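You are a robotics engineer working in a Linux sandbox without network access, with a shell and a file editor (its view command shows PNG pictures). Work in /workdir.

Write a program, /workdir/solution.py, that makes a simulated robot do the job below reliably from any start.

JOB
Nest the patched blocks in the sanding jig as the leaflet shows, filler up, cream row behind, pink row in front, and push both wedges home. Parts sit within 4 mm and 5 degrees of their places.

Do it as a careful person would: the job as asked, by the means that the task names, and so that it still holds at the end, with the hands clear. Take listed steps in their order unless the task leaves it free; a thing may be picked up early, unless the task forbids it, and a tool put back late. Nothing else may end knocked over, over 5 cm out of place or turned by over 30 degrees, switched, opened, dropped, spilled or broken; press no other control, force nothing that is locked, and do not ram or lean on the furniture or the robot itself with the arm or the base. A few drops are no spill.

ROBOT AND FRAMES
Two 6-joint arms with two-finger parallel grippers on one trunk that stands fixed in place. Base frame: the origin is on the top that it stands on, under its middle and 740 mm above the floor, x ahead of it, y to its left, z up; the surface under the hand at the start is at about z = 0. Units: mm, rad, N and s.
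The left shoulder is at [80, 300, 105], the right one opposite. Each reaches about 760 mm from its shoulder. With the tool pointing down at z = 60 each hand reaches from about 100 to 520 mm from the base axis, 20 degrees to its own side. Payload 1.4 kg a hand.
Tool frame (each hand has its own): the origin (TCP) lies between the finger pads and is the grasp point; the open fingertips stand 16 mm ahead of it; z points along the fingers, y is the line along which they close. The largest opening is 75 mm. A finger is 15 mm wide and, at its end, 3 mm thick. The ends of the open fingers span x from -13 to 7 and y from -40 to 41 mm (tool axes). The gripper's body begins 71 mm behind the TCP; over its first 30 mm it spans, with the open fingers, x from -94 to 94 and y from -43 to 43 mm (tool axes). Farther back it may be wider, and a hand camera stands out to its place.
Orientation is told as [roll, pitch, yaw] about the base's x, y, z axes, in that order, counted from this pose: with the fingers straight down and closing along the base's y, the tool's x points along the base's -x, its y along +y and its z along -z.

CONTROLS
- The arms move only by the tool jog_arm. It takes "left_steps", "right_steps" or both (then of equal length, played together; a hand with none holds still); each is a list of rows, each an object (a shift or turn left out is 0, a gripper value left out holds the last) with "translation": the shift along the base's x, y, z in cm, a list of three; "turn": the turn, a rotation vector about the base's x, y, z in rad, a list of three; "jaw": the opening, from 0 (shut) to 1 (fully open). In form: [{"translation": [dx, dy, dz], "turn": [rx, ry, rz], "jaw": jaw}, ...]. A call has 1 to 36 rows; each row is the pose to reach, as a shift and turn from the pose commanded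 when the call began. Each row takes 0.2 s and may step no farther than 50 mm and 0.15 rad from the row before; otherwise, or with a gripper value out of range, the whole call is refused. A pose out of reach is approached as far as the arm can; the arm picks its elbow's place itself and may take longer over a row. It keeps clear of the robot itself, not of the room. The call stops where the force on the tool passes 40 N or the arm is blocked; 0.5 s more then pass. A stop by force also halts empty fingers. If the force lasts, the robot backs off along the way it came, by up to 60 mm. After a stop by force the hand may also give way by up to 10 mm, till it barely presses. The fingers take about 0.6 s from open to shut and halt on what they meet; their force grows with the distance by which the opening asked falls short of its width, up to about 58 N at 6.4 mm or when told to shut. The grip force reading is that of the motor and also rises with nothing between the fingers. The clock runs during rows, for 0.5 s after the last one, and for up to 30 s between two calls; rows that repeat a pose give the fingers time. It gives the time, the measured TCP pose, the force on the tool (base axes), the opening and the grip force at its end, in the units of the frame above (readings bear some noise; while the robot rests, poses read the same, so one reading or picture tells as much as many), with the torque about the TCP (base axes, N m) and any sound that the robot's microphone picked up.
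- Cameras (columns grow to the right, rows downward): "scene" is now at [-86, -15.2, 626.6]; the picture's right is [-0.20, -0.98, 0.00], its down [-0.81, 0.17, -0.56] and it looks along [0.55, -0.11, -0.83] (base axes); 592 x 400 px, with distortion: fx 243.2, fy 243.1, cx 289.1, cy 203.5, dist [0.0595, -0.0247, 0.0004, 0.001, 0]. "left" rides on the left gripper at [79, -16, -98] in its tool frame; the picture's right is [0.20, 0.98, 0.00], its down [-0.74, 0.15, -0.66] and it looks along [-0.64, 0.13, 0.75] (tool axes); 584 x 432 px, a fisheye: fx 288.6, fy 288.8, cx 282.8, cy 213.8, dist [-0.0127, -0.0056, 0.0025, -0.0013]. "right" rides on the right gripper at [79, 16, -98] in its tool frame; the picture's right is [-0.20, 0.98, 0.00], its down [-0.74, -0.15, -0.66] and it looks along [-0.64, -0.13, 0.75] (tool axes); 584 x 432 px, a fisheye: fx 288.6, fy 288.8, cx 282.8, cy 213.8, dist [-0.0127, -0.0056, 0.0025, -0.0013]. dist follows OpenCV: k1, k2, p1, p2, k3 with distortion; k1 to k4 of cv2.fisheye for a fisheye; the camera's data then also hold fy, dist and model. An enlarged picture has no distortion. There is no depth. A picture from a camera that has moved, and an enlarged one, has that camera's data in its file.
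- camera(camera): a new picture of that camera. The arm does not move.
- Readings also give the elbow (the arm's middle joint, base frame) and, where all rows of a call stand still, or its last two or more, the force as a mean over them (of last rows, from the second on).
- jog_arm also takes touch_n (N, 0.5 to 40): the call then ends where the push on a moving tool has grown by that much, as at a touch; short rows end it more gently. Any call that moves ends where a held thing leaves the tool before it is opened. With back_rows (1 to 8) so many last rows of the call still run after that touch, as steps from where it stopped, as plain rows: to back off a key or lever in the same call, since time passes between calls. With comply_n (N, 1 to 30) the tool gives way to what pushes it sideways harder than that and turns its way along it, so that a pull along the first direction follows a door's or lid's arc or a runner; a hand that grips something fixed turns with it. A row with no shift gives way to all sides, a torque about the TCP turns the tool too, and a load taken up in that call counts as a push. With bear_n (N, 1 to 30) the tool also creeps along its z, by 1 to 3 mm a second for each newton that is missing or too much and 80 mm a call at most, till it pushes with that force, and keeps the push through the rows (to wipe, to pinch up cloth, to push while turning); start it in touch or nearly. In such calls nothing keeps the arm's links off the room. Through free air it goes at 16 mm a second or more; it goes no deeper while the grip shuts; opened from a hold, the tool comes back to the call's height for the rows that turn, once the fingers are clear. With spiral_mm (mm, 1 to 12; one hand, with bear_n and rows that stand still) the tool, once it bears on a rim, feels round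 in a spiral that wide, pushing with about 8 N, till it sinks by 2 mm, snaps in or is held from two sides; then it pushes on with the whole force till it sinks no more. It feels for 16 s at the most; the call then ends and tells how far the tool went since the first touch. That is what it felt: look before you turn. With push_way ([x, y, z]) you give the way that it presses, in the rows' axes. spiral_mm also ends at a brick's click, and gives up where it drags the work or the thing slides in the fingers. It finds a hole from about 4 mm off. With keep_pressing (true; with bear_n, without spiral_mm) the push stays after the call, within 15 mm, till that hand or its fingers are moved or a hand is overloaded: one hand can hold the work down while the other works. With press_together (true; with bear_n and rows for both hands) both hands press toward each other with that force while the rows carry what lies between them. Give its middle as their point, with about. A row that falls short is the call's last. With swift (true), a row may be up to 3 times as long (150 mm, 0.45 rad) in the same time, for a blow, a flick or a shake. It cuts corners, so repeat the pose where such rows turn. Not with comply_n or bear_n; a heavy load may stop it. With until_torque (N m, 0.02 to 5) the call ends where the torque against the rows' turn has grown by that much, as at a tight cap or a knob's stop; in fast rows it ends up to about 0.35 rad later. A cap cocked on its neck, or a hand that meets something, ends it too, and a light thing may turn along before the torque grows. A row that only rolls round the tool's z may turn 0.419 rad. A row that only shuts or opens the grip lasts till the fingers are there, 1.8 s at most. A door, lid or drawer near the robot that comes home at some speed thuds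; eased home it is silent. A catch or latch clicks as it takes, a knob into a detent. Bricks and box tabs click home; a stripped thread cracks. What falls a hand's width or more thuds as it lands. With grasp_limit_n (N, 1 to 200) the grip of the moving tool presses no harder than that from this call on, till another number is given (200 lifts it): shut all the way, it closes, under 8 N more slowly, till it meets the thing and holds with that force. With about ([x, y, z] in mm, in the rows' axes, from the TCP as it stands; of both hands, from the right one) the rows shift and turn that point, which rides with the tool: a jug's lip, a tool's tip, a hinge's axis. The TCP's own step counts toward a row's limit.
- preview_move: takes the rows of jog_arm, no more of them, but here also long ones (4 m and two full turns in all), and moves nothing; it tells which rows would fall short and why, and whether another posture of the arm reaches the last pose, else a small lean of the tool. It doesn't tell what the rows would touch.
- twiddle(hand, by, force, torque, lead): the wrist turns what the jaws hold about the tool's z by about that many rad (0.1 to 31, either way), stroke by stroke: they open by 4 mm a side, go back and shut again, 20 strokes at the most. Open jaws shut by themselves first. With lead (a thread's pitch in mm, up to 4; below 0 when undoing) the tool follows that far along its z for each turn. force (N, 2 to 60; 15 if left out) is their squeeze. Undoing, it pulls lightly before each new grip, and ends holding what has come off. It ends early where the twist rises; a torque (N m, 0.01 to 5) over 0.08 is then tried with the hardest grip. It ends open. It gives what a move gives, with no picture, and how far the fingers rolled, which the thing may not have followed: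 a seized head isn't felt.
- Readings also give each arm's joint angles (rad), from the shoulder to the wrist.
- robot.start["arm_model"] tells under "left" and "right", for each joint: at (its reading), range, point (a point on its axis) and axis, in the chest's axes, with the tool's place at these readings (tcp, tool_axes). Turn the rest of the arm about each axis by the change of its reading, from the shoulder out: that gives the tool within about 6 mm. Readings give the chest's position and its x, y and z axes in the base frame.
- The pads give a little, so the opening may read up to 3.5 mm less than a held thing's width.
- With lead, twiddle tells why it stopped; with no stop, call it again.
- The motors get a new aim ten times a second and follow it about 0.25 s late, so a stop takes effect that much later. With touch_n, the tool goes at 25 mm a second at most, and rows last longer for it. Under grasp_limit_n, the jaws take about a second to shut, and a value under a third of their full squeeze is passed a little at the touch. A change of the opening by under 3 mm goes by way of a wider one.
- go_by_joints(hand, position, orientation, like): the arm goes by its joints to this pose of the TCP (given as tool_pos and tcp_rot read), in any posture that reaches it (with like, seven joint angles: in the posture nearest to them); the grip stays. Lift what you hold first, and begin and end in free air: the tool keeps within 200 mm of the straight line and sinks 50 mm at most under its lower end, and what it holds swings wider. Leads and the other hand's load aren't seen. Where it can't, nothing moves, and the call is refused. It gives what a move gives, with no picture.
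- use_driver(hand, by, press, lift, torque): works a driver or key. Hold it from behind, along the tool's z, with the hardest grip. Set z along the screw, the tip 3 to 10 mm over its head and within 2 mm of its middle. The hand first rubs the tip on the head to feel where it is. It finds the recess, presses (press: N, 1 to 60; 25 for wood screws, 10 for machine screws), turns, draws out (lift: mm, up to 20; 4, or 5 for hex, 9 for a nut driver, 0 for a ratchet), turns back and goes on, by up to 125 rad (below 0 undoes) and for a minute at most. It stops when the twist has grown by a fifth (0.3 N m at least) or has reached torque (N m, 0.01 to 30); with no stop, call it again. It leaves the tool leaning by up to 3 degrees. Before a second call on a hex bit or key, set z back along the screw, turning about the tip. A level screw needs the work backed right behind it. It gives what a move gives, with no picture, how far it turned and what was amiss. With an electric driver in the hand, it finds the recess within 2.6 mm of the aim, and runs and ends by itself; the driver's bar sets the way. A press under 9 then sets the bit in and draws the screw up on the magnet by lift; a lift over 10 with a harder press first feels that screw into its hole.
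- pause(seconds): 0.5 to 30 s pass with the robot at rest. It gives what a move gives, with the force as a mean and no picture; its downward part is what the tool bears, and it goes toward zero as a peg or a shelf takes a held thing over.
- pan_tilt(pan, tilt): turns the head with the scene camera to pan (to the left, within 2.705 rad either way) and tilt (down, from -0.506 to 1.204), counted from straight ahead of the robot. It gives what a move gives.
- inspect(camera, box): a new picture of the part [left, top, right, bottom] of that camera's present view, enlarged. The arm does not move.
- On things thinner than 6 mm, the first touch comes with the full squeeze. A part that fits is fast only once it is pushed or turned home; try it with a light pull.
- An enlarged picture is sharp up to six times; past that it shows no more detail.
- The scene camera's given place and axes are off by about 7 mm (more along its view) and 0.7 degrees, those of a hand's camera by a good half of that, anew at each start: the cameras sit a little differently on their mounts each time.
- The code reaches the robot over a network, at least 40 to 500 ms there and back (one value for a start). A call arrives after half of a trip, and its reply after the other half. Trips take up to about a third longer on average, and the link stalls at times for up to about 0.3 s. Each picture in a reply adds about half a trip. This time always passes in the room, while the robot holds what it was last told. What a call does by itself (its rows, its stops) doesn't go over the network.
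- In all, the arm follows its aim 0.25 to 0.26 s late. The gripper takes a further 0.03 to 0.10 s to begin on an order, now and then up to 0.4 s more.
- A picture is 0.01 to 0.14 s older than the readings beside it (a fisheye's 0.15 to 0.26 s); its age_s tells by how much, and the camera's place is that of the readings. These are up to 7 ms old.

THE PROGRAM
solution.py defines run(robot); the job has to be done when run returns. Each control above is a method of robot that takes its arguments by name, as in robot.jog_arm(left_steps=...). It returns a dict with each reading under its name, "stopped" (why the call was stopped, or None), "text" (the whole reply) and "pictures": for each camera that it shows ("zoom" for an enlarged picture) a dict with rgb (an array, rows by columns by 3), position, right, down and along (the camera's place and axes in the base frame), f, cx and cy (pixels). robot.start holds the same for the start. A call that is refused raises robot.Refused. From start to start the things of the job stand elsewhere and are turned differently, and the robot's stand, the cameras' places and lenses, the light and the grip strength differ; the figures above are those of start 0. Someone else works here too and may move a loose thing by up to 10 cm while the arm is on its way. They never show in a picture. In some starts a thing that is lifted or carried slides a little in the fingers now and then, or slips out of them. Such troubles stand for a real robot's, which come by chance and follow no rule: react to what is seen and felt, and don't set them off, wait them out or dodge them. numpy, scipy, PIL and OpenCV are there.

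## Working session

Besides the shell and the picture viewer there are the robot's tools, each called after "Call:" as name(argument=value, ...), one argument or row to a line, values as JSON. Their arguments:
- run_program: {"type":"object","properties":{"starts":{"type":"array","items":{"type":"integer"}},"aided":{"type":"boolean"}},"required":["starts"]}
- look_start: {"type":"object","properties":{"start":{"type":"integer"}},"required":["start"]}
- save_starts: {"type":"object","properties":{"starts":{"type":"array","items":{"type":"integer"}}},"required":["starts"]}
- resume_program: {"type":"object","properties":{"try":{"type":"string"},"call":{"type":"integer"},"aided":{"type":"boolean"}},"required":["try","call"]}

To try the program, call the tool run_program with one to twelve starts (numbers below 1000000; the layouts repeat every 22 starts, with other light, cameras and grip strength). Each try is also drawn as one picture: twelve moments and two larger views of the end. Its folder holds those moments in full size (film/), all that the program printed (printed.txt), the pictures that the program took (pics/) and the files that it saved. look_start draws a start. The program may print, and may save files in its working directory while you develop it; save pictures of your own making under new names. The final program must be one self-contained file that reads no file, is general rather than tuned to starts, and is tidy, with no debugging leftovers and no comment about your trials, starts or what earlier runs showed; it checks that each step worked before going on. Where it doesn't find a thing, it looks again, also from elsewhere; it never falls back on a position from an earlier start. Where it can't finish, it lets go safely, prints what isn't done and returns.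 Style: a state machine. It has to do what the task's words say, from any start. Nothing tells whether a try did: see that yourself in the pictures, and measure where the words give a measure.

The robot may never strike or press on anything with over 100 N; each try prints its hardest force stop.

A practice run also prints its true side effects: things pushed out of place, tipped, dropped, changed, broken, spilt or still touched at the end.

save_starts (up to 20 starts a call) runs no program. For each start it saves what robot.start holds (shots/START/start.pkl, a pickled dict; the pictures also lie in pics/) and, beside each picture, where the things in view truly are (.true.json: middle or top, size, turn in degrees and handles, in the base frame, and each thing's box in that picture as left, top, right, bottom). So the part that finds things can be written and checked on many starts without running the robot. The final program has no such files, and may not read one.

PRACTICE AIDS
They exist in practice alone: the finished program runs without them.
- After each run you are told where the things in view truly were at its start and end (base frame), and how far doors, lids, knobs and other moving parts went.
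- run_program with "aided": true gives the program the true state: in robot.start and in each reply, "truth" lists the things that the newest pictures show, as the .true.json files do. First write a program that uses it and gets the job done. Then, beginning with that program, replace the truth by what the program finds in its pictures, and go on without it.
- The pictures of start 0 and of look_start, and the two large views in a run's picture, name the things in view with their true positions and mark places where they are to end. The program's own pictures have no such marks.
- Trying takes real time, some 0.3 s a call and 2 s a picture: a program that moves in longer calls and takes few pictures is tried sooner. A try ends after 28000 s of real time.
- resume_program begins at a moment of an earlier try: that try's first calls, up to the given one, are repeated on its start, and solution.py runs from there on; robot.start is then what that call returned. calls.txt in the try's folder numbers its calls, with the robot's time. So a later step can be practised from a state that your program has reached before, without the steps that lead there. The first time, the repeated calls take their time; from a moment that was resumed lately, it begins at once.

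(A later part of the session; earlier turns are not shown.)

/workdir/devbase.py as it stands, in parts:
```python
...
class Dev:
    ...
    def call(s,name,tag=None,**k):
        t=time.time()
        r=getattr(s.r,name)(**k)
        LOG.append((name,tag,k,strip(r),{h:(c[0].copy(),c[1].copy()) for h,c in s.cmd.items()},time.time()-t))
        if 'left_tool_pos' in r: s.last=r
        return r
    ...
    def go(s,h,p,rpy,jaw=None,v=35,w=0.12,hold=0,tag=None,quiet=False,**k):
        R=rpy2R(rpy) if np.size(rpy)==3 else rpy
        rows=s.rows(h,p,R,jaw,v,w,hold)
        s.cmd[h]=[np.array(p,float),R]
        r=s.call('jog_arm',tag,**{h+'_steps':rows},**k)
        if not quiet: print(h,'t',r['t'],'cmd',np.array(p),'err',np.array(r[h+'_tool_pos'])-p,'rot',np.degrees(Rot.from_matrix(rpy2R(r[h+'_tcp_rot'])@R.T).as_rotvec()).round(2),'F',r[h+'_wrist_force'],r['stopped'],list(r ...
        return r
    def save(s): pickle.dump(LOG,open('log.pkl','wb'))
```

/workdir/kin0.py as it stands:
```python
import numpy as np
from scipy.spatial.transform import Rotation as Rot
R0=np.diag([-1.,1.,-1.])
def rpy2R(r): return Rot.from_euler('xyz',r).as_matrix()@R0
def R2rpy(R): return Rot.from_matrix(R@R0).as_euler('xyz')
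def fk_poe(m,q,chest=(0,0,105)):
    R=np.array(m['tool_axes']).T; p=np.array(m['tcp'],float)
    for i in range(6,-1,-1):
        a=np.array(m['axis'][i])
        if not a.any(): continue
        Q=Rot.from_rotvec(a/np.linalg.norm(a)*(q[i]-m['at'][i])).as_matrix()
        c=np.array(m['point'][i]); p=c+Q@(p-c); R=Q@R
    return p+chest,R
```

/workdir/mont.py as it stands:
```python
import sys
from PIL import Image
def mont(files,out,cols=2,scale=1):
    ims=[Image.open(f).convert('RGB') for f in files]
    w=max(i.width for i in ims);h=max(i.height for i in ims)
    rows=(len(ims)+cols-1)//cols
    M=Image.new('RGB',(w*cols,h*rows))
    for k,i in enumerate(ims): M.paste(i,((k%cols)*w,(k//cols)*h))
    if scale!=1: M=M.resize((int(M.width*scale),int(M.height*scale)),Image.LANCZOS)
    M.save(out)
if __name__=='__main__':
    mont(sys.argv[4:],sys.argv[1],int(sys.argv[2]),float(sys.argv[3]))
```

View /workdir/v/a.png

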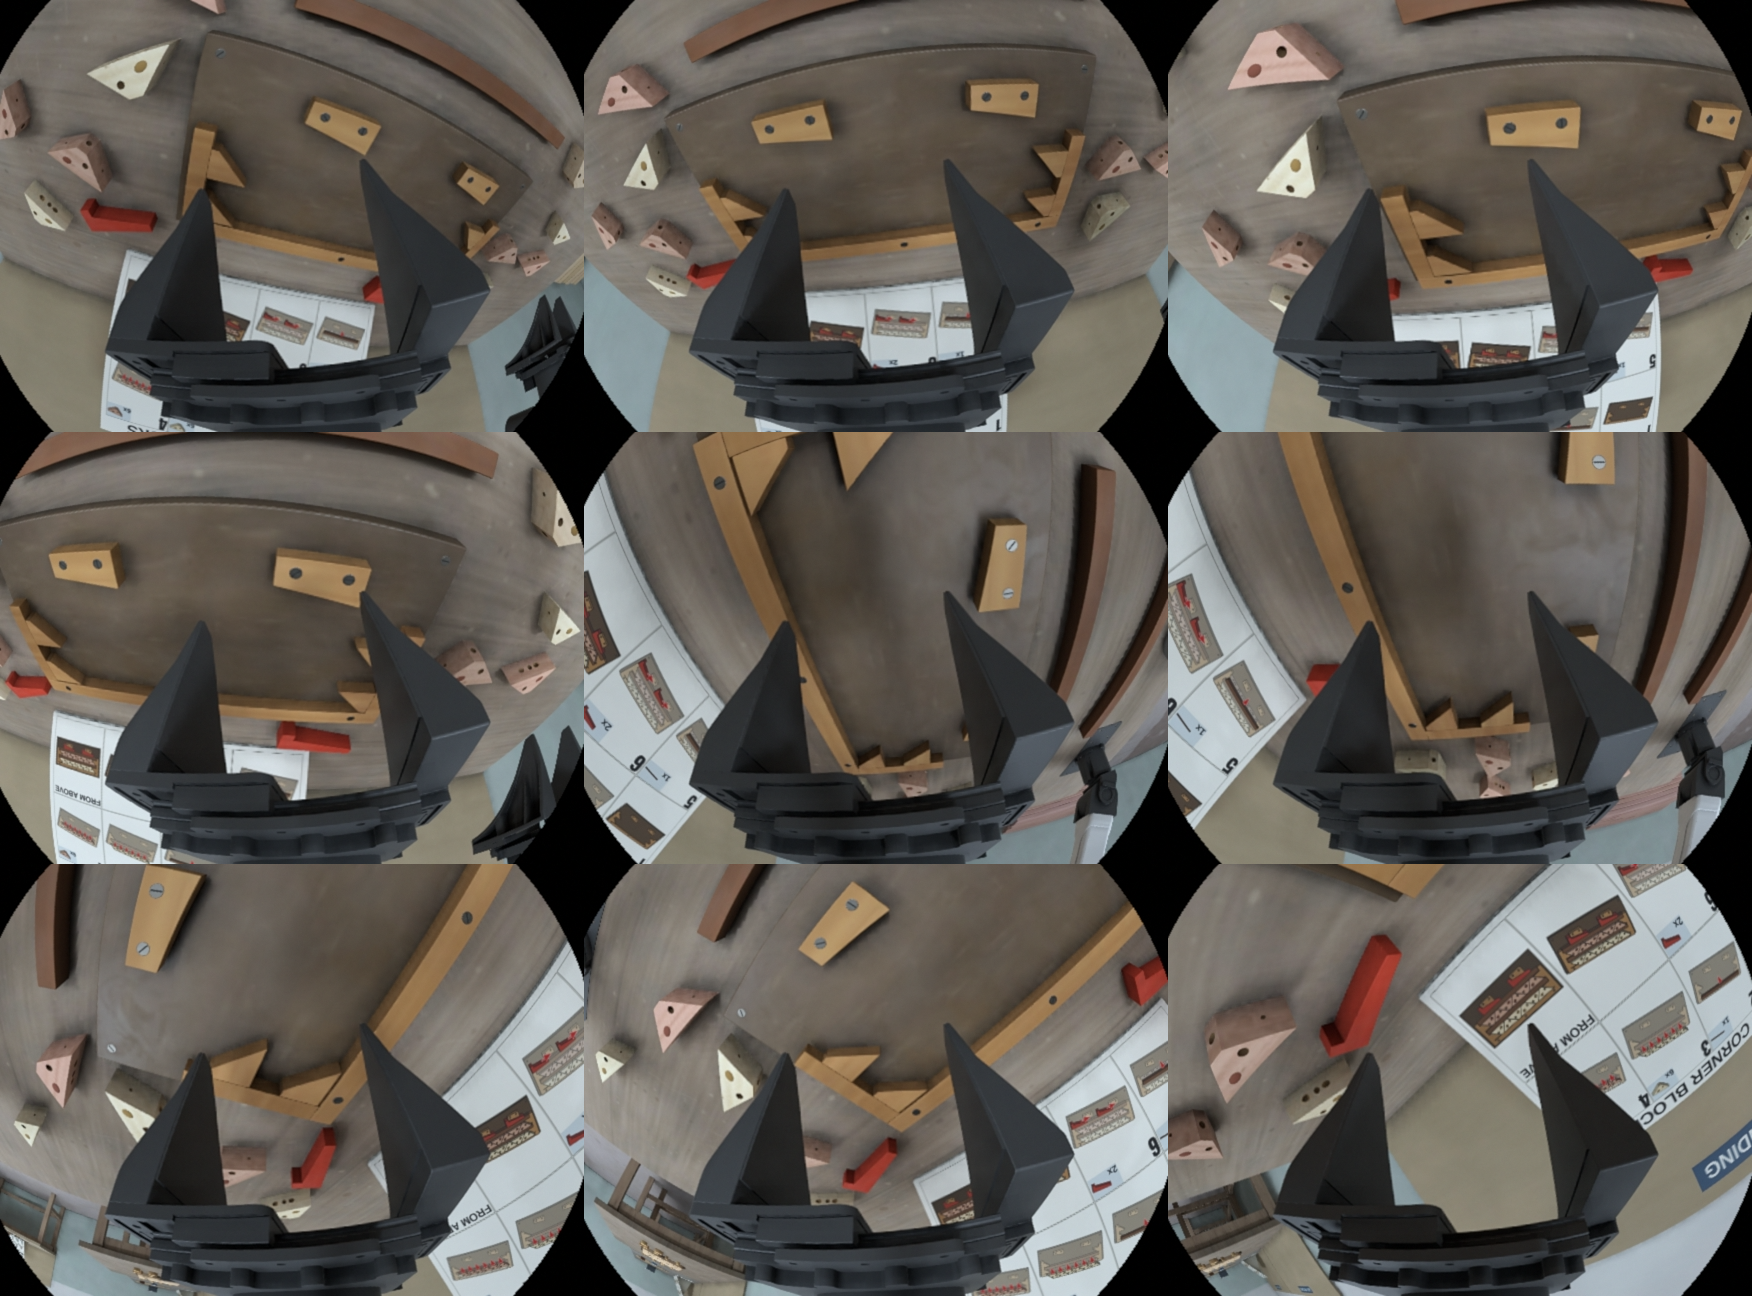

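```bash
cd /workdir; P=runs/004_start0/pics; python3 mont.py v/a.png 3 1 $P/{048,049,023,011,012,019}_zoom.png; cat $P/023_zoom.json; python3 -c "
from PIL import Image;print(Image.open('$P/023_zoom.png').size)"
```

```text
{"position": [402.4, -207.9, 184.4], "right": [-0.9761, 0.2172, 0.0062], "down": [0.1675, 0.7339, 0.6583], "along": [0.1383, 0.6435, -0.7528], "f": 267.4, "cx": 573.1, "cy": 573.1, "age_s": 0.171}(584, 584)
```

View /workdir/v/a.png

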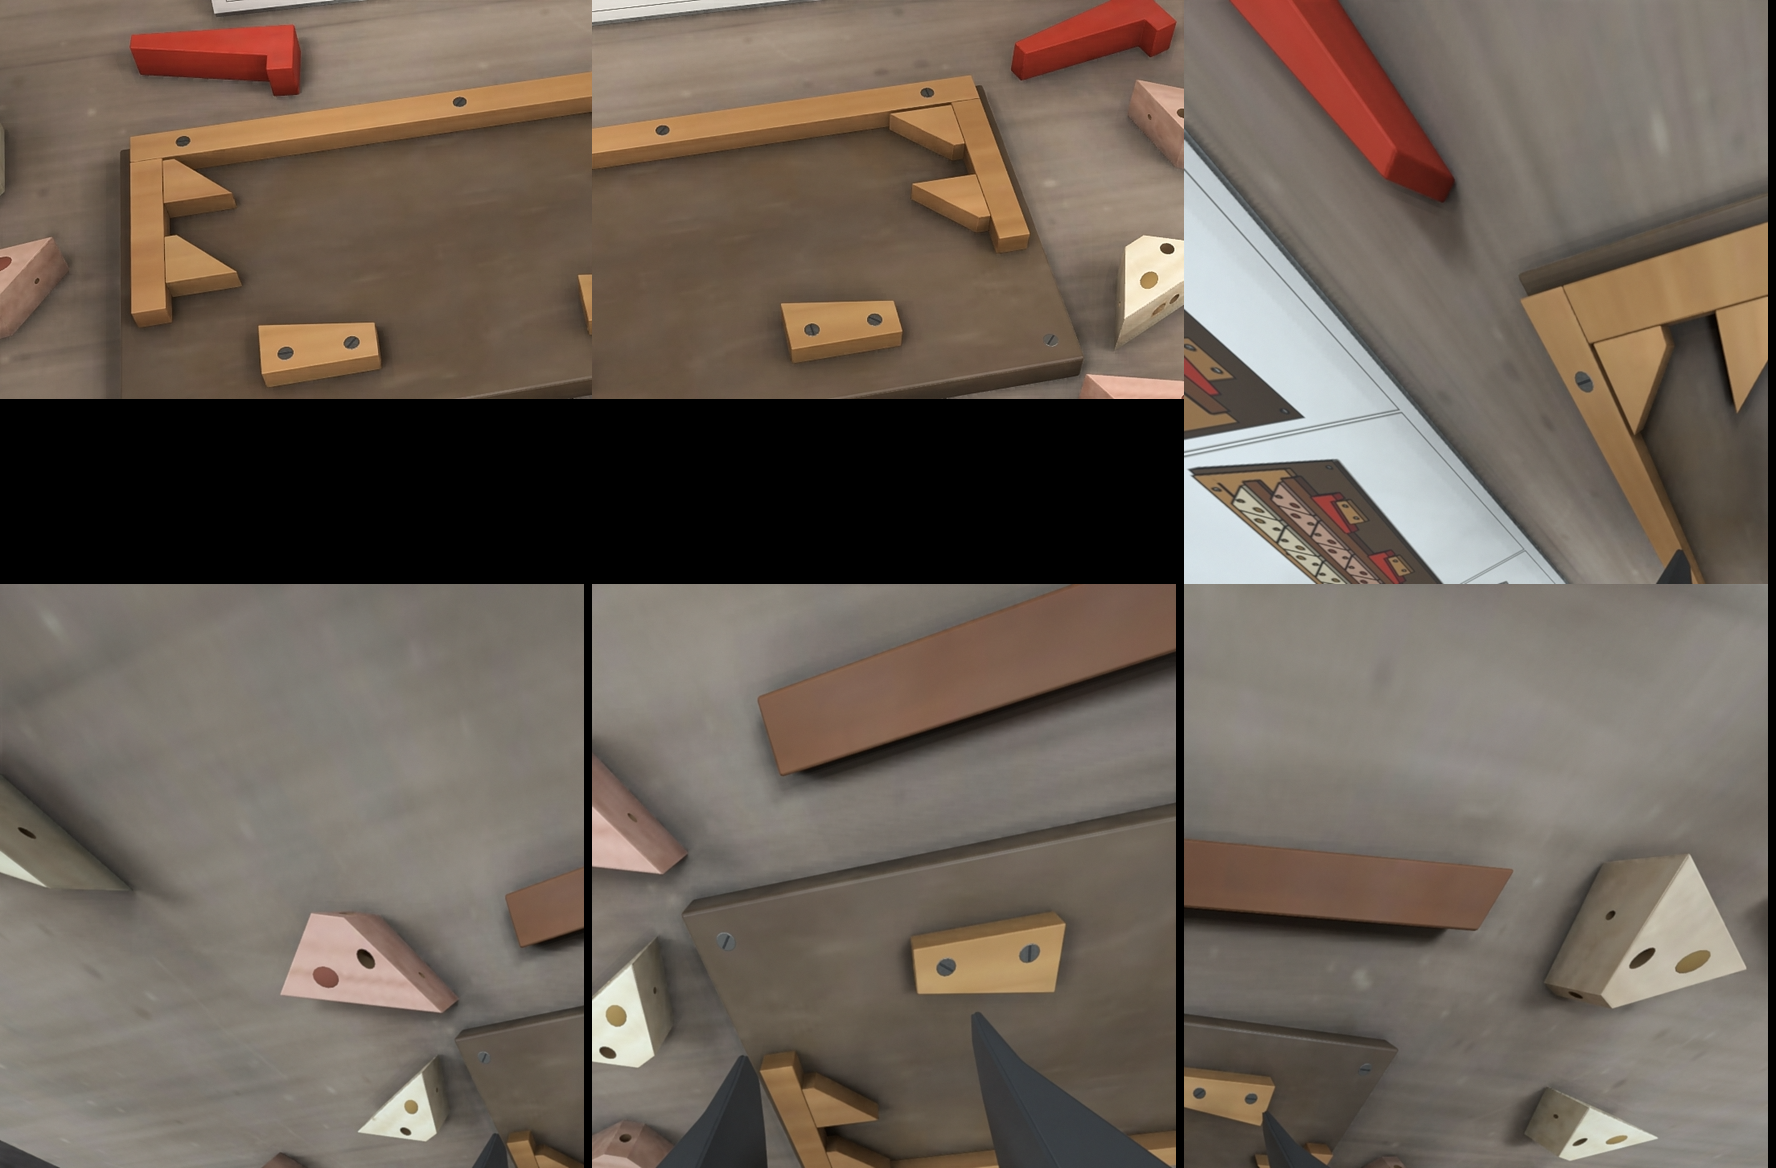

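```bash
cd /workdir; cat > kin.py <<'E'
import numpy as np
from scipy.spatial.transform import Rotation as Rot
R0=np.diag([-1.,1.,-1.])
def rx(a): c,s=np.cos(a),np.sin(a); return np.array([[1,0,0],[0,c,-s],[0,s,c]])
def ry(a): c,s=np.cos(a),np.sin(a); return np.array([[c,0,s],[0,1,0],[-s,0,c]])
def rz(a): c,s=np.cos(a),np.sin(a); return np.array([[c,-s,0],[s,c,0],[0,0,1]])
SIDE={'left':1,'right':-1}
L1=264.;L2=np.hypot(245,60);BEND=np.arctan2(60,245);L3=74.;L4=166.25;OFF=44.
LO=np.array([-2.583,-1.536,0.035,-1.536,0.035,-2.059]);HI=np.array([3.019,2.059,3.054,1.536,3.107,2.059])
def six(q): return np.array([q[0],q[1],q[3],q[4],q[5],q[6]])
def fk(h,q):
    s=SIDE[h]; A=rz(-s*q[0]); up=np.array([0,0,1.])
    sh=np.array([60,300*s,105])+A@[20,0,0]
    el=sh+A@ry(q[1])@up*L1
    w1=el+A@ry(q[1]+q[2]-BEND)@up*L2
    B=A@ry(q[1]+q[2]+q[3]-np.pi)
    w2=w1-B@up*L3
    C=B@rx(s*(q[4]-np.pi/2))@rz(s*q[5])@R0
    return w2+C@[OFF,0,L4],C
def ik(h,p,R):
    s=SIDE[h]; w2=np.asarray(p)-R@[OFF,0,L4]-[60,300*s,105]
    a=np.arctan2(w2[1],w2[0]); M=rz(-a)@R@R0
    b=np.arcsin(np.clip(-M[1,2],-1,1)); th=np.arctan2(M[0,2],M[2,2]); c=np.arctan2(M[1,0],M[1,1])
    r=np.hypot(w2[0],w2[1])-20+L3*np.sin(th); z=w2[2]+L3*np.cos(th)
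    d=np.hypot(r,z); ce=(d*d-L1*L1-L2*L2)/(2*L1*L2)
    if abs(ce)>1: return None
    e=np.arccos(ce); q2=np.arctan2(r,z)-np.arctan2(L2*np.sin(e),L1+L2*np.cos(e))
    return np.array([-s*a,q2,e+BEND,th+np.pi-q2-e-BEND,np.pi/2+s*b,s*c])
def ok(q,m=0.03): return q is not None and (q>LO+m).all() and (q<HI-m).all()
E
python3 - <<'E'
import pickle,numpy as np,json
from kin import *
from kin0 import rpy2R
np.set_printoptions(precision=2,suppress=True,linewidth=200)
L=pickle.load(open('runs/004_start0/log.pkl','rb'))
for l in L:
    if l[0]=='jog_arm':
        r=l[3];q=six(r['right_joint angles']);p,R=fk('right',q)
        print(p-r['right_tool_pos'],np.degrees(Rot.from_matrix(R@rpy2R(r['right_tcp_rot']).T).as_rotvec()),ik('right',p,R)-q,q)
print(L[1][3].keys(),L[2][3].keys())
for s in range(20):
    d={}
    for c in ['scene','left','right']:
        for t in json.load(open(f'shots/{s}/pics/000_{c}.true.json'))['things']:
            d[(t['name'],tuple(t['centre']))]=t
    out=[]
    for t in d.values():
        if 'leaf' in t['name']: continue
        best=None
        for tilt in sorted(range(-85,90,5),key=abs):
            for h in SIDE:
                for fl in (0,np.pi):
                    R=rz(np.radians(t['yaw'])+fl)@ry(np.radians(-tilt))@R0
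                    p=np.array(t['centre']);p[2]=35
                    if ok(ik(h,p,R)) and ok(ik(h,p+[0,0,30],R)): best=tilt
            if best is not None: break
        if best!=0: out.append((t['name'][-10:],t['centre'][:2],t['yaw'],best,int(min(np.hypot(t['centre'][0]-60,t['centre'][1]-y) for y in(300,-300)))))
    print(s,out)
E
```

```text
[-0.05  0.1  -0.29] [ 0.01 -0.05 -0.06] [ 0.  0. -0. -0.  0.  0.] [ 0.45  0.28  1.41  1.45  1.57 -0.04]
[-0.31  0.12 -0.2 ] [-0.09  0.05  0.06] [ 0.  0. -0.  0.  0.  0.] [0.65 0.49 1.15 1.49 1.57 0.65]
[ 0.32  0.16 -0.05] [ 0.02 -0.04  0.06] [ 0. -0.  0.  0.  0.  0.] [0.39 0.26 1.63 1.25 1.57 0.4 ]
[ 0.53 -0.43 -0.12] [-0.07 -0.02 -0.  ] [ 0. -0.  0. -0.  0. -0.] [0.82 0.8  0.81 1.52 1.57 0.53]
[ 0.14 -0.15  0.19] [-0.13 -0.04  0.06] [-0.  0.  0. -0.  0. -0.] [ 0.54  0.59  1.2   1.35  1.57 -1.02]
[ 0.34 -0.94  0.05] [-0.03 -0.04 -0.06] [ 0.  0. -0.  0.  0.  0.] [ 0.69  0.86  0.74  1.54  1.56 -0.87]
[-0.48 -0.15  0.22] [-0.05  0.07  0.  ] [ 0.  0. -0.  0.  0.  0.] [0.3  0.51 1.33 1.31 1.58 1.3 ]
[ 0.15  0.15 -0.25] [-0.02  0.08 -0.04] [ 0.  0. -0.  0.  0.  0.] [0.33 0.52 1.19 1.53 1.5  1.03]
[-0.04 -0.45 -0.64] [-0.09  0.09 -0.02] [-0.  0. -0.  0.  0.  0.] [-0.01  0.13  1.95  0.29  1.53  0.7 ]
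[-0.09  0.19 -0.06] [0.02 0.01 0.05] [ 0.  0. -0.  0.  0.  0.] [-0.49  0.36  1.48  1.01  1.53  0.71]
dict_keys(['stopped', 'taken', 'pictures']) dict_keys(['stopped', 't', 'left_tool_pos', 'left_tcp_rot', 'left_wrist_force', 'left_torque', 'left_opening', 'left_grasp_force', 'left_joint angles', 'left_elbow', 'right_tool_pos', 'right_tcp_rot', 'right_wrist_force', 'right_torque', 'right_opening', 'right_grasp_force', 'right_joint angles', 'right_elbow', "right joints allow a turn about the tool's z of", 'chest position', 'chest axes', 'head pan, tilt', 'pictures'])
0 [('ream block', [508.0, 249.0], 137.0, 5, 450), ('ream block', [560.0, -449.0], -130.0, -15, 521), ('red wedge', [570.0, 103.0], -96.0, 65, 546)]
1 [('red wedge', [593.0, 229.0], -76.0, -25, 537)]
2 [('pink block', [541.0, 494.0], -105.0, 20, 518), ('red wedge', [552.0, 358.0], -130.0, 15, 495)]
3 [('red wedge', [525.0, 332.0], -132.0, 5, 466)]
4 [('ream block', [431.0, 25.0], 95.0, 5, 461), ('ream block', [439.0, -674.0], -85.0, 25, 532), ('red wedge', [519.0, 17.0], 135.0, 25, 539), ('red wedge', [544.0, -530.0], 113.0, 25, 535)]
5 [('ream block', [495.0, -548.0], -73.0, 15, 500), ('red wedge', [536.0, 100.0], -130.0, -15, 516), ('red wedge', [612.0, -363.0], -164.0, 30, 555)]
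6 [('red wedge', [572.0, 238.0], -103.0, 85, 515), ('red wedge', [594.0, -378.0], 156.0, 25, 539)]
7 [('ream block', [420.0, -721.0], -118.0, -35, 553), ('red wedge', [571.0, -563.0], -127.0, None, 574)]
8 [('pink block', [461.0, 590.0], -3.0, 15, 494), ('red wedge', [548.0, -72.0], -104.0, 30, 538)]
9 [('red wedge', [529.0, -114.0], -95.0, -5, 504)]
10 [('red wedge', [532.0, 192.0], -106.0, 60, 484)]
11 [('ream block', [314.0, 666.0], -103.0, 5, 445), ('pink block', [442.0, 691.0], 14.0, 25, 546), ('red wedge', [547.0, 545.0], -126.0, 25, 545), ('red wedge', [491.0, -18.0], -92.0, -20, 515)]
12 []
13 [('ream block', [455.0, -541.0], -81.0, 5, 462), ('red wedge', [517.0, 127.0], 142.0, 10, 488), ('red wedge', [517.0, -406.0], -65.0, 5, 469)]
14 [('ream block', [330.0, 674.0], -116.0, 5, 461), ('ream block', [509.0, -155.0], 160.0, 10, 471), ('pink block', [420.0, 1.0], 96.0, 5, 467), ('pink block', [439.0, 633.0], 46.0, 15, 504), ('red wedge', [537.0, 565.0], -110.0, 30, 545), ('red wedge', [555.0, -27.0], -62.0, 40, 565)]
15 [('ream block', [666.0, 289.0], 54.0, 55, 606), ('pink block', [613.0, 496.0], 73.0, 50, 586), ('pink block', [648.0, 373.0], 50.0, 45, 592), ('pink block', [790.0, 376.0], -133.0, None, 733), ('red wedge', [771.0, 228.0], -111.0, None, 714)]
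16 [('ream block', [526.0, 422.0], -126.0, 10, 481), ('ream block', [742.0, 461.0], -149.0, 65, 700), ('ream block', [685.0, 305.0], 61.0, 70, 625), ('pink block', [633.0, 518.0], 72.0, 55, 613), ('pink block', [599.0, 331.0], 51.0, 30, 539), ('pink block', [829.0, 353.0], 148.0, None, 770), ('red wedge', [727.0, 186.0], -109.0, None, 676)]
17 [('pink block', [481.0, 446.0], -6.0, 5, 445), ('red wedge', [547.0, 343.0], -85.0, None, 488), ('red wedge', [520.0, -153.0], -75.0, 50, 482)]
18 [('red wedge', [520.0, 256.0], -174.0, 5, 462)]
19 [('ream block', [585.0, -321.0], -27.0, 20, 525), ('ream block', [775.0, -375.0], -47.0, 85, 718), ('pink block', [525.0, -371.0], -67.0, -5, 470), ('pink block', [687.0, -313.0], 145.0, 50, 627), ('red wedge', [727.0, -216.0], -53.0, None, 672)]
```

```bash
cd /workdir; cat devbase.py > solution.py; cat >> solution.py <<'E'
def run(robot):
    d=Dev(robot)
    r=d.go('right',[470,-290,130],[0,-0.7,0.7])
    r=d.call('camera',camera='right')
    r=d.go('right',[520,-260,150],[0,-0.9,0.3])
    r=d.call('camera',camera='right')
    r=d.go('right',[330,-420,150],[0,0,-0.5])
    r=d.go('left',[330,420,150],[0,0,0.5])
    for x in (195,235,275):
        for y in (140,180):
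            d.call('inspect',camera='scene',box=[x,y,x+70,y+47])
    for b in ([130,160,200,207],[110,190,180,237],[130,225,200,272],[320,135,390,182],[320,175,390,222],[190,215,260,262],[260,200,330,247]):
        d.call('inspect',camera='scene',box=b)
    d.save()
E
cat > s2.py <<'E'
E
```

```text
(no output)
```

Call:
run_program(
  starts=[0],
)

```text
start 0: the program ran to its end; ended at 18 s after 19 calls; force stops 0; side effects: none; picture: runs/005_start0/film.png
truly, at the start (base frame, mm): patched cream block middle [240.0, 245.0, 16.0], turned -109.0 degrees; patched cream block middle [339.0, 340.0, 16.0], turned -102.0 degrees; patched cream block middle [341.0, -294.0, 16.0], turned -65.0 degrees; patched cream block middle [508.0, 249.0, 16.0], turned 137.0 degrees; patched cream block middle [560.0, -449.0, 16.0], turned -130.0 degrees; patched pink block middle [249.0, -268.0, 16.0], turned 74.0 degrees; patched pink block middle [200.0, 355.0, 16.0], turned 73.0 degrees; patched pink block middle [414.0, -470.0, 16.0], turned -29.0 degrees; patched pink block middle [412.0, 231.0, 16.0], turned 97.0 degrees; patched pink block middle [443.0, -357.0, 16.0], turned 63.0 degrees; patched pink block middle [427.0, 361.0, 16.0], turned -65.0 degrees; clamp bar middle [119.0, 9.0, 10.0], turned -95.0 degrees; clamp bar middle [239.0, -13.0, 10.0], turned -87.0 degrees; red wedge middle [570.0, 103.0, 12.0], turned -96.0 degrees; red wedge middle [530.0, -320.0, 12.0], turned -70.0 degrees; leaflet middle [713.0, -109.0, 133.0], turned -92.0 degrees
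truly, at the end (base frame, mm): patched cream block middle [240.0, 245.0, 16.0], turned -109.0 degrees; patched cream block middle [167.0, -401.0, 16.0], turned 61.0 degrees; patched cream block middle [339.0, 340.0, 16.0], turned -102.0 degrees; patched cream block middle [341.0, -294.0, 16.0], turned -65.0 degrees; patched cream block middle [508.0, 249.0, 16.0], turned 137.0 degrees; patched cream block middle [560.0, -449.0, 16.0], turned -130.0 degrees; patched pink block middle [249.0, -268.0, 16.0], turned 74.0 degrees; patched pink block middle [200.0, 355.0, 16.0], turned 73.0 degrees; patched pink block middle [414.0, -470.0, 16.0], turned -29.0 degrees; patched pink block middle [412.0, 231.0, 16.0], turned 97.0 degrees; patched pink block middle [443.0, -357.0, 16.0], turned 63.0 degrees; patched pink block middle [427.0, 361.0, 16.0], turned -65.0 degrees; clamp bar middle [119.0, 9.0, 10.0], turned -95.0 degrees; clamp bar middle [239.0, -13.0, 10.0], turned -87.0 degrees; red wedge middle [570.0, 103.0, 12.0], turned -96.0 degrees; red wedge middle [530.0, -320.0, 12.0], turned -70.0 degrees
right t 2.6 cmd [ 470 -290  130] err [-1.5 -0.4 -0.9] rot [-0.15  0.32 -0.21] F [2.0, 0.1, -0.2] None []
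right t 4.8 cmd [ 520 -260  150] err [-1.4  0.4 -1. ] rot [-0.1   0.33  0.4 ] F [-0.7, -0.2, -0.6] None []
right t 8.3 cmd [ 330 -420  150] err [-0.3  0.2  1. ] rot [ 0.09 -0.31  0.23] F [-3.1, 1.9, -1.2] None []
left t 10.1 cmd [330 420 150] err [ 1.6  0.7 -0.9] rot [-0.02 -0.21 -0.34] F [3.1, 1.1, 0.3] None []
```

```bash
cd /workdir; P=runs/005_start0/pics; ls $P | grep png | tr '\n' ' '; python3 mont.py v/a.png 3 0.8 $(ls $P/*_right.png | tail -n +2) $(ls $P/*zoom.png | tail -7)
```

```text
000_left.png 000_right.png 000_scene.png 002_right.png 004_right.png 008_zoom.png 009_zoom.png 011_zoom.png 012_zoom.png 013_zoom.png 014_zoom.png 015_zoom.png 016_zoom.png 017_zoom.png 018_zoom.png 019_zoom.png 020_zoom.png 022_zoom.png 
```

View /workdir/v/a.png

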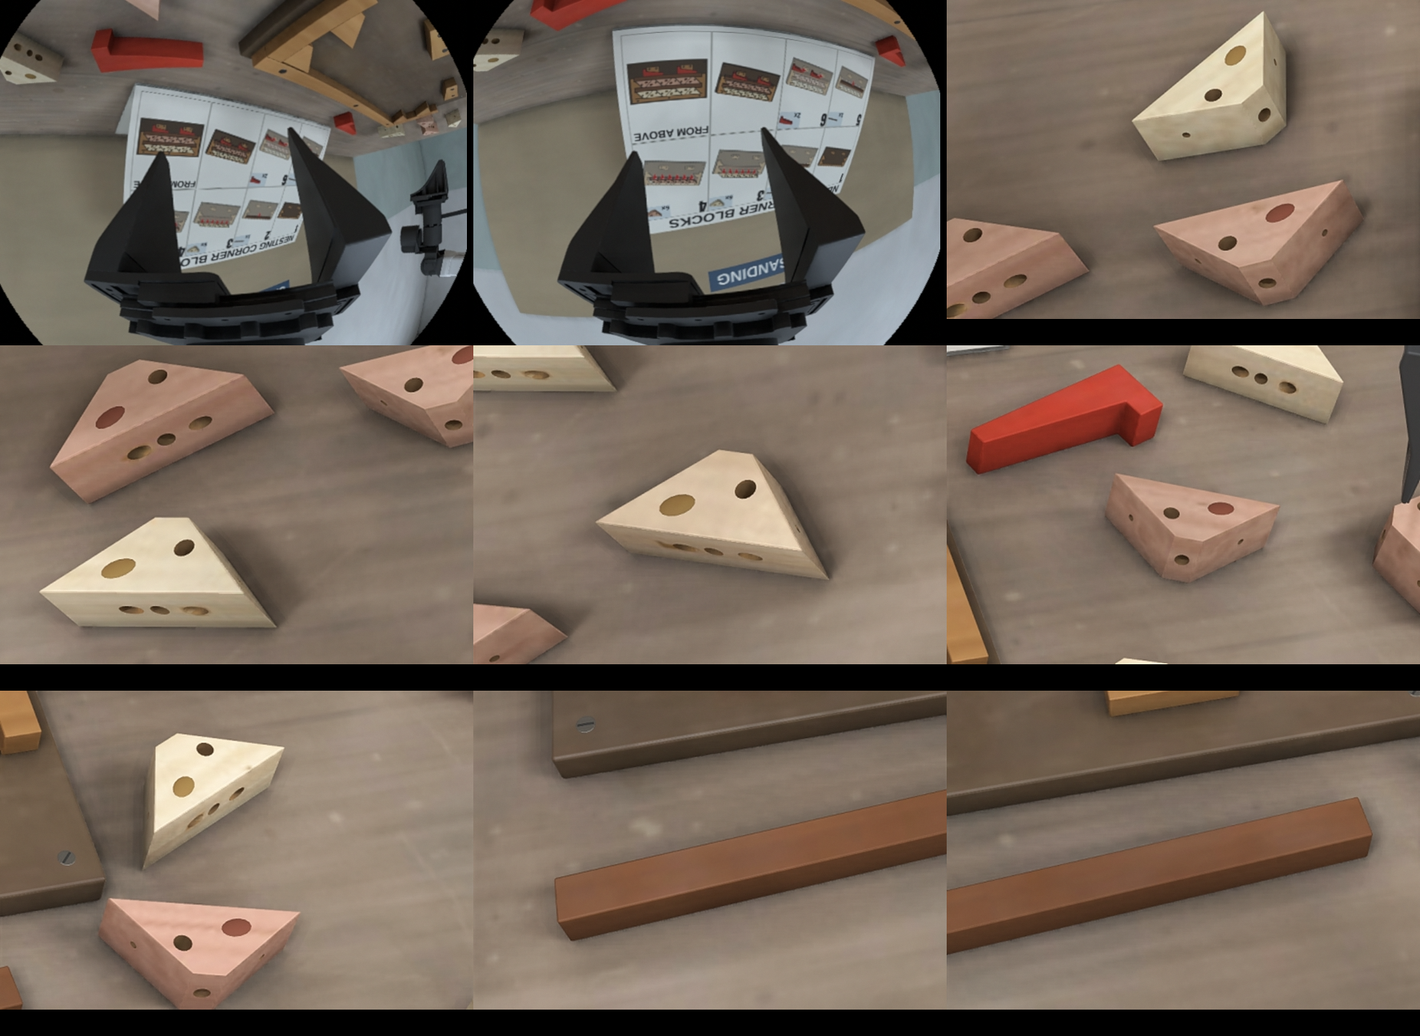

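```bash
cd /workdir; cat devbase.py > solution.py; cat >> solution.py <<'E'
def run(robot):
    d=Dev(robot)
    r=d.go('right',[470,-290,130],[0,-0.7,0.7],quiet=True)
    r=d.go('right',[520,-260,150],[0,-0.9,0.3],quiet=True)
    d.call('inspect',camera='right',box=[188,62,300,140])
    d.call('inspect',camera='right',box=[190,68,250,135])
    d.call('inspect',camera='right',box=[238,68,298,135])
    d.call('inspect',camera='right',box=[300,70,390,135])
    d.call('inspect',camera='right',box=[385,60,455,125])
    p=np.array([400,-150,90.]);rpy=np.array([0,0,1.57])
    d.go('right',p,rpy)
    r=d.call('pause',seconds=2); print(np.array(r['right_tool_pos'])-p)
    for ax in range(3):
        print('axis',ax)
        for k in [1,2,3,4,6,4,3,2,1,0,-1,-2,-3,0]:
            q=p.copy();q[ax]+=k
            r=d.go('right',q,rpy,quiet=True)
            print(k,np.array(r['right_tool_pos'])-p,np.degrees(np.array(r['right_tcp_rot'])-rpy).round(2),r['right_wrist_force'],r['right_joint angles'])
    for k in [0.5,1,1.5,2,1,0,-1,0]:
        q=rpy+[0,0,np.radians(k)]
        r=d.go('right',p,q,quiet=True)
        print(k,np.array(r['right_tool_pos'])-p,np.degrees(np.array(r['right_tcp_rot'])-rpy).round(2),r['right_wrist_force'],r['right_joint angles'])
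    r=d.call('preview_move',right_steps=[dict(translation=[30,0,0])]); print(r)
    d.save()
E
```

```text
(no output)
```

Call:
run_program(
  starts=[0],
)

```text
start 0: the program ran to its end; ended at 68 s after 60 calls; force stops 0; side effects: none; picture: runs/006_start0/film.png
truly, at the start (base frame, mm): patched cream block middle [240.0, 245.0, 16.0], turned -109.0 degrees; patched cream block middle [339.0, 340.0, 16.0], turned -102.0 degrees; patched cream block middle [341.0, -294.0, 16.0], turned -65.0 degrees; patched cream block middle [508.0, 249.0, 16.0], turned 137.0 degrees; patched cream block middle [560.0, -449.0, 16.0], turned -130.0 degrees; patched pink block middle [249.0, -268.0, 16.0], turned 74.0 degrees; patched pink block middle [200.0, 355.0, 16.0], turned 73.0 degrees; patched pink block middle [414.0, -470.0, 16.0], turned -29.0 degrees; patched pink block middle [412.0, 231.0, 16.0], turned 97.0 degrees; patched pink block middle [443.0, -357.0, 16.0], turned 63.0 degrees; patched pink block middle [427.0, 361.0, 16.0], turned -65.0 degrees; clamp bar middle [119.0, 9.0, 10.0], turned -95.0 degrees; clamp bar middle [239.0, -13.0, 10.0], turned -87.0 degrees; red wedge middle [570.0, 103.0, 12.0], turned -96.0 degrees; red wedge middle [530.0, -320.0, 12.0], turned -70.0 degrees; leaflet middle [713.0, -109.0, 133.0], turned -92.0 degrees
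truly, at the end (base frame, mm): patched cream block middle [240.0, 245.0, 16.0], turned -109.0 degrees; patched cream block middle [167.0, -401.0, 16.0], turned 61.0 degrees; patched cream block middle [339.0, 340.0, 16.0], turned -102.0 degrees; patched cream block middle [341.0, -294.0, 16.0], turned -65.0 degrees; patched cream block middle [508.0, 249.0, 16.0], turned 137.0 degrees; patched pink block middle [249.0, -268.0, 16.0], turned 74.0 degrees; patched pink block middle [200.0, 355.0, 16.0], turned 73.0 degrees; patched pink block middle [412.0, 231.0, 16.0], turned 97.0 degrees; patched pink block middle [443.0, -357.0, 16.0], turned 63.0 degrees; patched pink block middle [427.0, 361.0, 16.0], turned -65.0 degrees; clamp bar middle [119.0, 9.0, 10.0], turned -95.0 degrees; clamp bar middle [239.0, -13.0, 10.0], turned -87.0 degrees; red wedge middle [570.0, 103.0, 12.0], turned -96.0 degrees; red wedge middle [530.0, -320.0, 12.0], turned -70.0 degrees; leaflet middle [713.0, -109.0, 133.0], turned -92.0 degrees
566, -1.054]
3 [-0.5  0.2  2.1] [ 0.17 -0.23  0.06] [-1.2, -0.8, -1.7] [0.517, 0.469, 0.0, 1.374, 1.3, 1.566, -1.054]
4 [-0.7  0.   2.8] [ 0.17 -0.23  0.06] [-1.0, -0.9, -1.0] [0.517, 0.469, 0.0, 1.37, 1.304, 1.566, -1.054]
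6 [-0.7 -0.1  4.6] [ 0.29 -0.23  0.06] [-1.1, 0.1, -1.5] [0.517, 0.469, 0.0, 1.365, 1.311, 1.566, -1.054]
4 [-0.5  0.8  4.3] [ 0.17 -0.23  0.11] [1.8, 0.5, 1.2] [0.518, 0.469, 0.0, 1.363, 1.309, 1.566, -1.054]
3 [-0.8  0.3  3.6] [ 0.29 -0.23  0.11] [0.1, 0.9, 1.0] [0.518, 0.469, 0.0, 1.367, 1.309, 1.566, -1.054]
2 [-0.7  0.6  2.6] [ 0.29 -0.23  0.11] [0.1, -0.5, 0.7] [0.518, 0.469, 0.0, 1.37, 1.306, 1.566, -1.054]
1 [-0.7  0.4  2. ] [ 0.29 -0.23  0.11] [-0.4, -0.2, 1.2] [0.518, 0.469, 0.0, 1.372, 1.302, 1.566, -1.054]
0 [-0.6  0.5  1.3] [ 0.29 -0.23  0.11] [-0.5, -0.3, 1.3] [0.518, 0.471, 0.0, 1.375, 1.299, 1.566, -1.054]
-1 [-0.9 -0.2 -0.2] [ 0.29 -0.23  0.06] [1.2, 0.8, 0.5] [0.517, 0.469, 0.0, 1.382, 1.293, 1.566, -1.054]
-2 [-0.8  0.  -0.5] [ 0.29 -0.23  0.06] [0.7, 0.3, 1.9] [0.517, 0.469, 0.0, 1.382, 1.293, 1.566, -1.054]
-3 [-0.7  0.2 -1.4] [ 0.29 -0.23  0.06] [0.3, -0.3, 0.5] [0.517, 0.469, 0.0, 1.386, 1.288, 1.566, -1.054]
0 [-0.3  0.1 -1. ] [ 0.17 -0.23  0.06] [-1.4, -1.1, -0.9] [0.517, 0.469, 0.0, 1.384, 1.29, 1.566, -1.054]
0.5 [ 0.  -0.3 -0.8] [ 0.17 -0.29  0.46] [2.3, 1.5, 0.5] [0.517, 0.469, 0.0, 1.384, 1.29, 1.566, -1.061]
1 [ 0.1  0.  -0.8] [ 0.17 -0.29  0.74] [-0.5, 0.1, -1.4] [0.517, 0.469, 0.0, 1.384, 1.29, 1.566, -1.066]
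1.5 [-0.1  0.  -0.7] [ 0.23 -0.29  1.15] [3.0, 2.7, 1.5] [0.517, 0.468, 0.0, 1.388, 1.29, 1.564, -1.073]
2 [-1.  -0.3 -1.2] [ 0.4  -0.11  1.6 ] [-1.3, -0.3, -1.9] [0.518, 0.466, 0.0, 1.391, 1.29, 1.566, -1.08]
1 [ 0.   0.  -0.1] [ 0.17 -0.23  1.32] [-1.3, -0.8, -0.6] [0.518, 0.466, 0.0, 1.386, 1.29, 1.566, -1.075]
0 [0.1 0.  0.3] [ 0.   -0.29  0.46] [-2.5, -1.6, -0.8] [0.517, 0.466, 0.0, 1.384, 1.29, 1.566, -1.061]
-1 [-0.1  0.8  0.3] [ 0.   -0.17 -0.57] [-4.0, -2.5, -0.8] [0.518, 0.469, 0.0, 1.381, 1.29, 1.567, -1.044]
0 [-0.1 -0.2 -0.8] [ 0.11 -0.11 -0.34] [2.3, 1.8, -0.1] [0.517, 0.471, 0.0, 1.382, 1.29, 1.569, -1.047]
{'stopped': None, 'text': 'right hand would fall short: row 1 (row 1: joint 4 at its end (1 is at the shoulder); short by 214.0 mm and 0.0 rad; no clear posture reaches the last pose from here)', 'right hand would fall short': 'row 1 (row 1: joint 4 at its end (1 is at the shoulder); short by 214.0 mm and 0.0 rad; no clear posture reaches the last pose from here)', 'pictures': {}}
```

```bash
cd /workdir; head -34 runs/006_start0/printed.txt; P=runs/006_start0/pics; ls $P | grep zoom.png | tr '\n' ' '; python3 mont.py v/a.png 3 1 $(ls $P/*zoom.png)
```

```text
right t 10.6 cmd [ 400. -150.   90.] err [-0.4  0.4  0.3] rot [ 0.29  0.06 -0.17] F [-3.6, -1.5, -0.7] None []
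[-0.4  0.6  0.3]
axis 0
1 [0.3 0.6 0.4] [ 0.11 -0.4  -0.23] [-2.8, -1.3, -0.8] [0.517, 0.469, 0.0, 1.379, 1.292, 1.566, -1.049]
2 [ 1.   0.8 -0.1] [ 0.11 -0.29 -0.23] [-1.8, -0.6, 0.6] [0.517, 0.475, 0.0, 1.374, 1.292, 1.566, -1.049]
3 [2.6 1.  0. ] [ 0.11 -0.29 -0.23] [-4.2, -1.8, 0.3] [0.515, 0.48, 0.0, 1.365, 1.295, 1.566, -1.052]
4 [3.7 1.3 0.4] [ 0.   -0.4  -0.23] [-4.9, -2.4, -0.6] [0.515, 0.483, 0.0, 1.36, 1.297, 1.566, -1.052]
6 [ 5.2  1.4 -0.3] [ 0.   -0.4  -0.23] [-2.5, -1.3, -1.5] [0.513, 0.49, 0.0, 1.353, 1.297, 1.566, -1.054]
4 [ 4.   1.1 -0.9] [ 0.17 -0.29 -0.17] [2.3, 1.0, 0.6] [0.513, 0.489, 0.0, 1.358, 1.297, 1.566, -1.054]
3 [ 3.3  1.1 -1.1] [ 0.29 -0.17 -0.17] [3.0, 2.0, -0.1] [0.515, 0.487, 0.0, 1.36, 1.297, 1.566, -1.054]
2 [ 1.5  0.3 -1.2] [ 0.4  -0.23 -0.06] [3.1, 1.1, 0.7] [0.515, 0.482, 0.0, 1.368, 1.297, 1.566, -1.054]
1 [ 0.2  0.2 -1. ] [ 0.52 -0.11 -0.06] [2.3, 1.6, 0.2] [0.517, 0.476, 0.0, 1.375, 1.297, 1.566, -1.054]
0 [-0.3  0.6 -1. ] [ 0.52 -0.11  0.06] [2.3, 1.3, 0.6] [0.518, 0.476, 0.0, 1.375, 1.297, 1.566, -1.054]
-1 [-1.2  0.3 -1. ] [ 0.52 -0.11  0.06] [1.8, 1.1, 0.3] [0.518, 0.471, 0.0, 1.381, 1.295, 1.566, -1.054]
-2 [-2.6  0.4 -0.6] [ 0.63 -0.11  0.17] [2.2, 1.0, 0.7] [0.52, 0.468, 0.0, 1.386, 1.295, 1.566, -1.052]
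-3 [-3.8 -0.1 -0.6] [ 0.63 -0.11  0.17] [3.2, 1.3, 1.2] [0.52, 0.464, 0.0, 1.393, 1.293, 1.566, -1.052]
0 [-0.3  0.7  0.6] [ 0.23 -0.29  0.06] [-2.4, -2.5, -0.8] [0.518, 0.469, 0.0, 1.377, 1.295, 1.566, -1.052]
axis 1
1 [-0.4  1.3  0.6] [ 0.23 -0.29  0.17] [-1.0, 0.1, 0.7] [0.52, 0.469, 0.0, 1.379, 1.293, 1.566, -1.052]
2 [0.  2.4 0.6] [ 0.11 -0.29  0.17] [-0.4, -0.7, 0.5] [0.522, 0.473, 0.0, 1.374, 1.295, 1.566, -1.051]
3 [-0.1  2.8  0.6] [ 0.23 -0.29  0.17] [-3.0, -2.0, -1.9] [0.524, 0.473, 0.0, 1.374, 1.295, 1.566, -1.051]
4 [0.4 4.7 0.5] [ 0.11 -0.29  0.17] [1.5, 1.1, 1.1] [0.525, 0.478, 0.0, 1.365, 1.297, 1.566, -1.047]
6 [ 0.6  6.  -0.1] [ 0.11 -0.29  0.17] [-0.4, -1.8, 0.2] [0.529, 0.483, 0.0, 1.361, 1.297, 1.566, -1.044]
4 [ 0.5  5.3 -0.2] [ 0.23 -0.29  0.06] [2.0, 0.8, 0.1] [0.527, 0.482, 0.0, 1.363, 1.297, 1.566, -1.044]
3 [-0.3  4.  -1.4] [ 0.4  -0.11 -0.06] [2.3, 2.3, 0.2] [0.525, 0.482, 0.0, 1.368, 1.297, 1.566, -1.044]
2 [-0.7  2.7 -1.2] [ 0.52 -0.11 -0.11] [2.9, 1.3, 0.4] [0.522, 0.48, 0.0, 1.372, 1.297, 1.566, -1.045]
1 [-1.2  1.3 -0.9] [ 0.52 -0.11 -0.23] [1.6, 2.2, 0.9] [0.52, 0.476, 0.0, 1.377, 1.297, 1.566, -1.045]
0 [-1.2  0.5 -0.9] [ 0.52 -0.11 -0.23] [3.7, 2.7, 0.4] [0.518, 0.473, 0.0, 1.381, 1.295, 1.566, -1.049]
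-1 [-1.4 -1.  -1.1] [ 0.63  0.   -0.23] [-0.9, -0.1, -0.8] [0.517, 0.471, 0.0, 1.382, 1.295, 1.566, -1.051]
-2 [-1.4 -1.9 -0.7] [ 0.52  0.   -0.23] [-0.6, 0.1, -0.7] [0.513, 0.469, 0.0, 1.386, 1.295, 1.566, -1.052]
-3 [-1.1 -2.6 -0.8] [ 0.52 -0.11 -0.11] [0.8, 0.7, -0.4] [0.511, 0.468, 0.0, 1.386, 1.295, 1.566, -1.054]
0 [-0.7  0.2  0.2] [ 0.29 -0.23  0.06] [-2.6, -2.3, -0.7] [0.518, 0.469, 0.0, 1.381, 1.293, 1.566, -1.054]
axis 2
1 [-0.4 -0.1  0.7] [ 0.29 -0.23  0.06] [-0.9, -1.4, 0.0] [0.517, 0.469, 0.0, 1.379, 1.295, 1.566, -1.054]
003_zoom.png 004_zoom.png 006_zoom.png 007_zoom.png 008_zoom.png 
```

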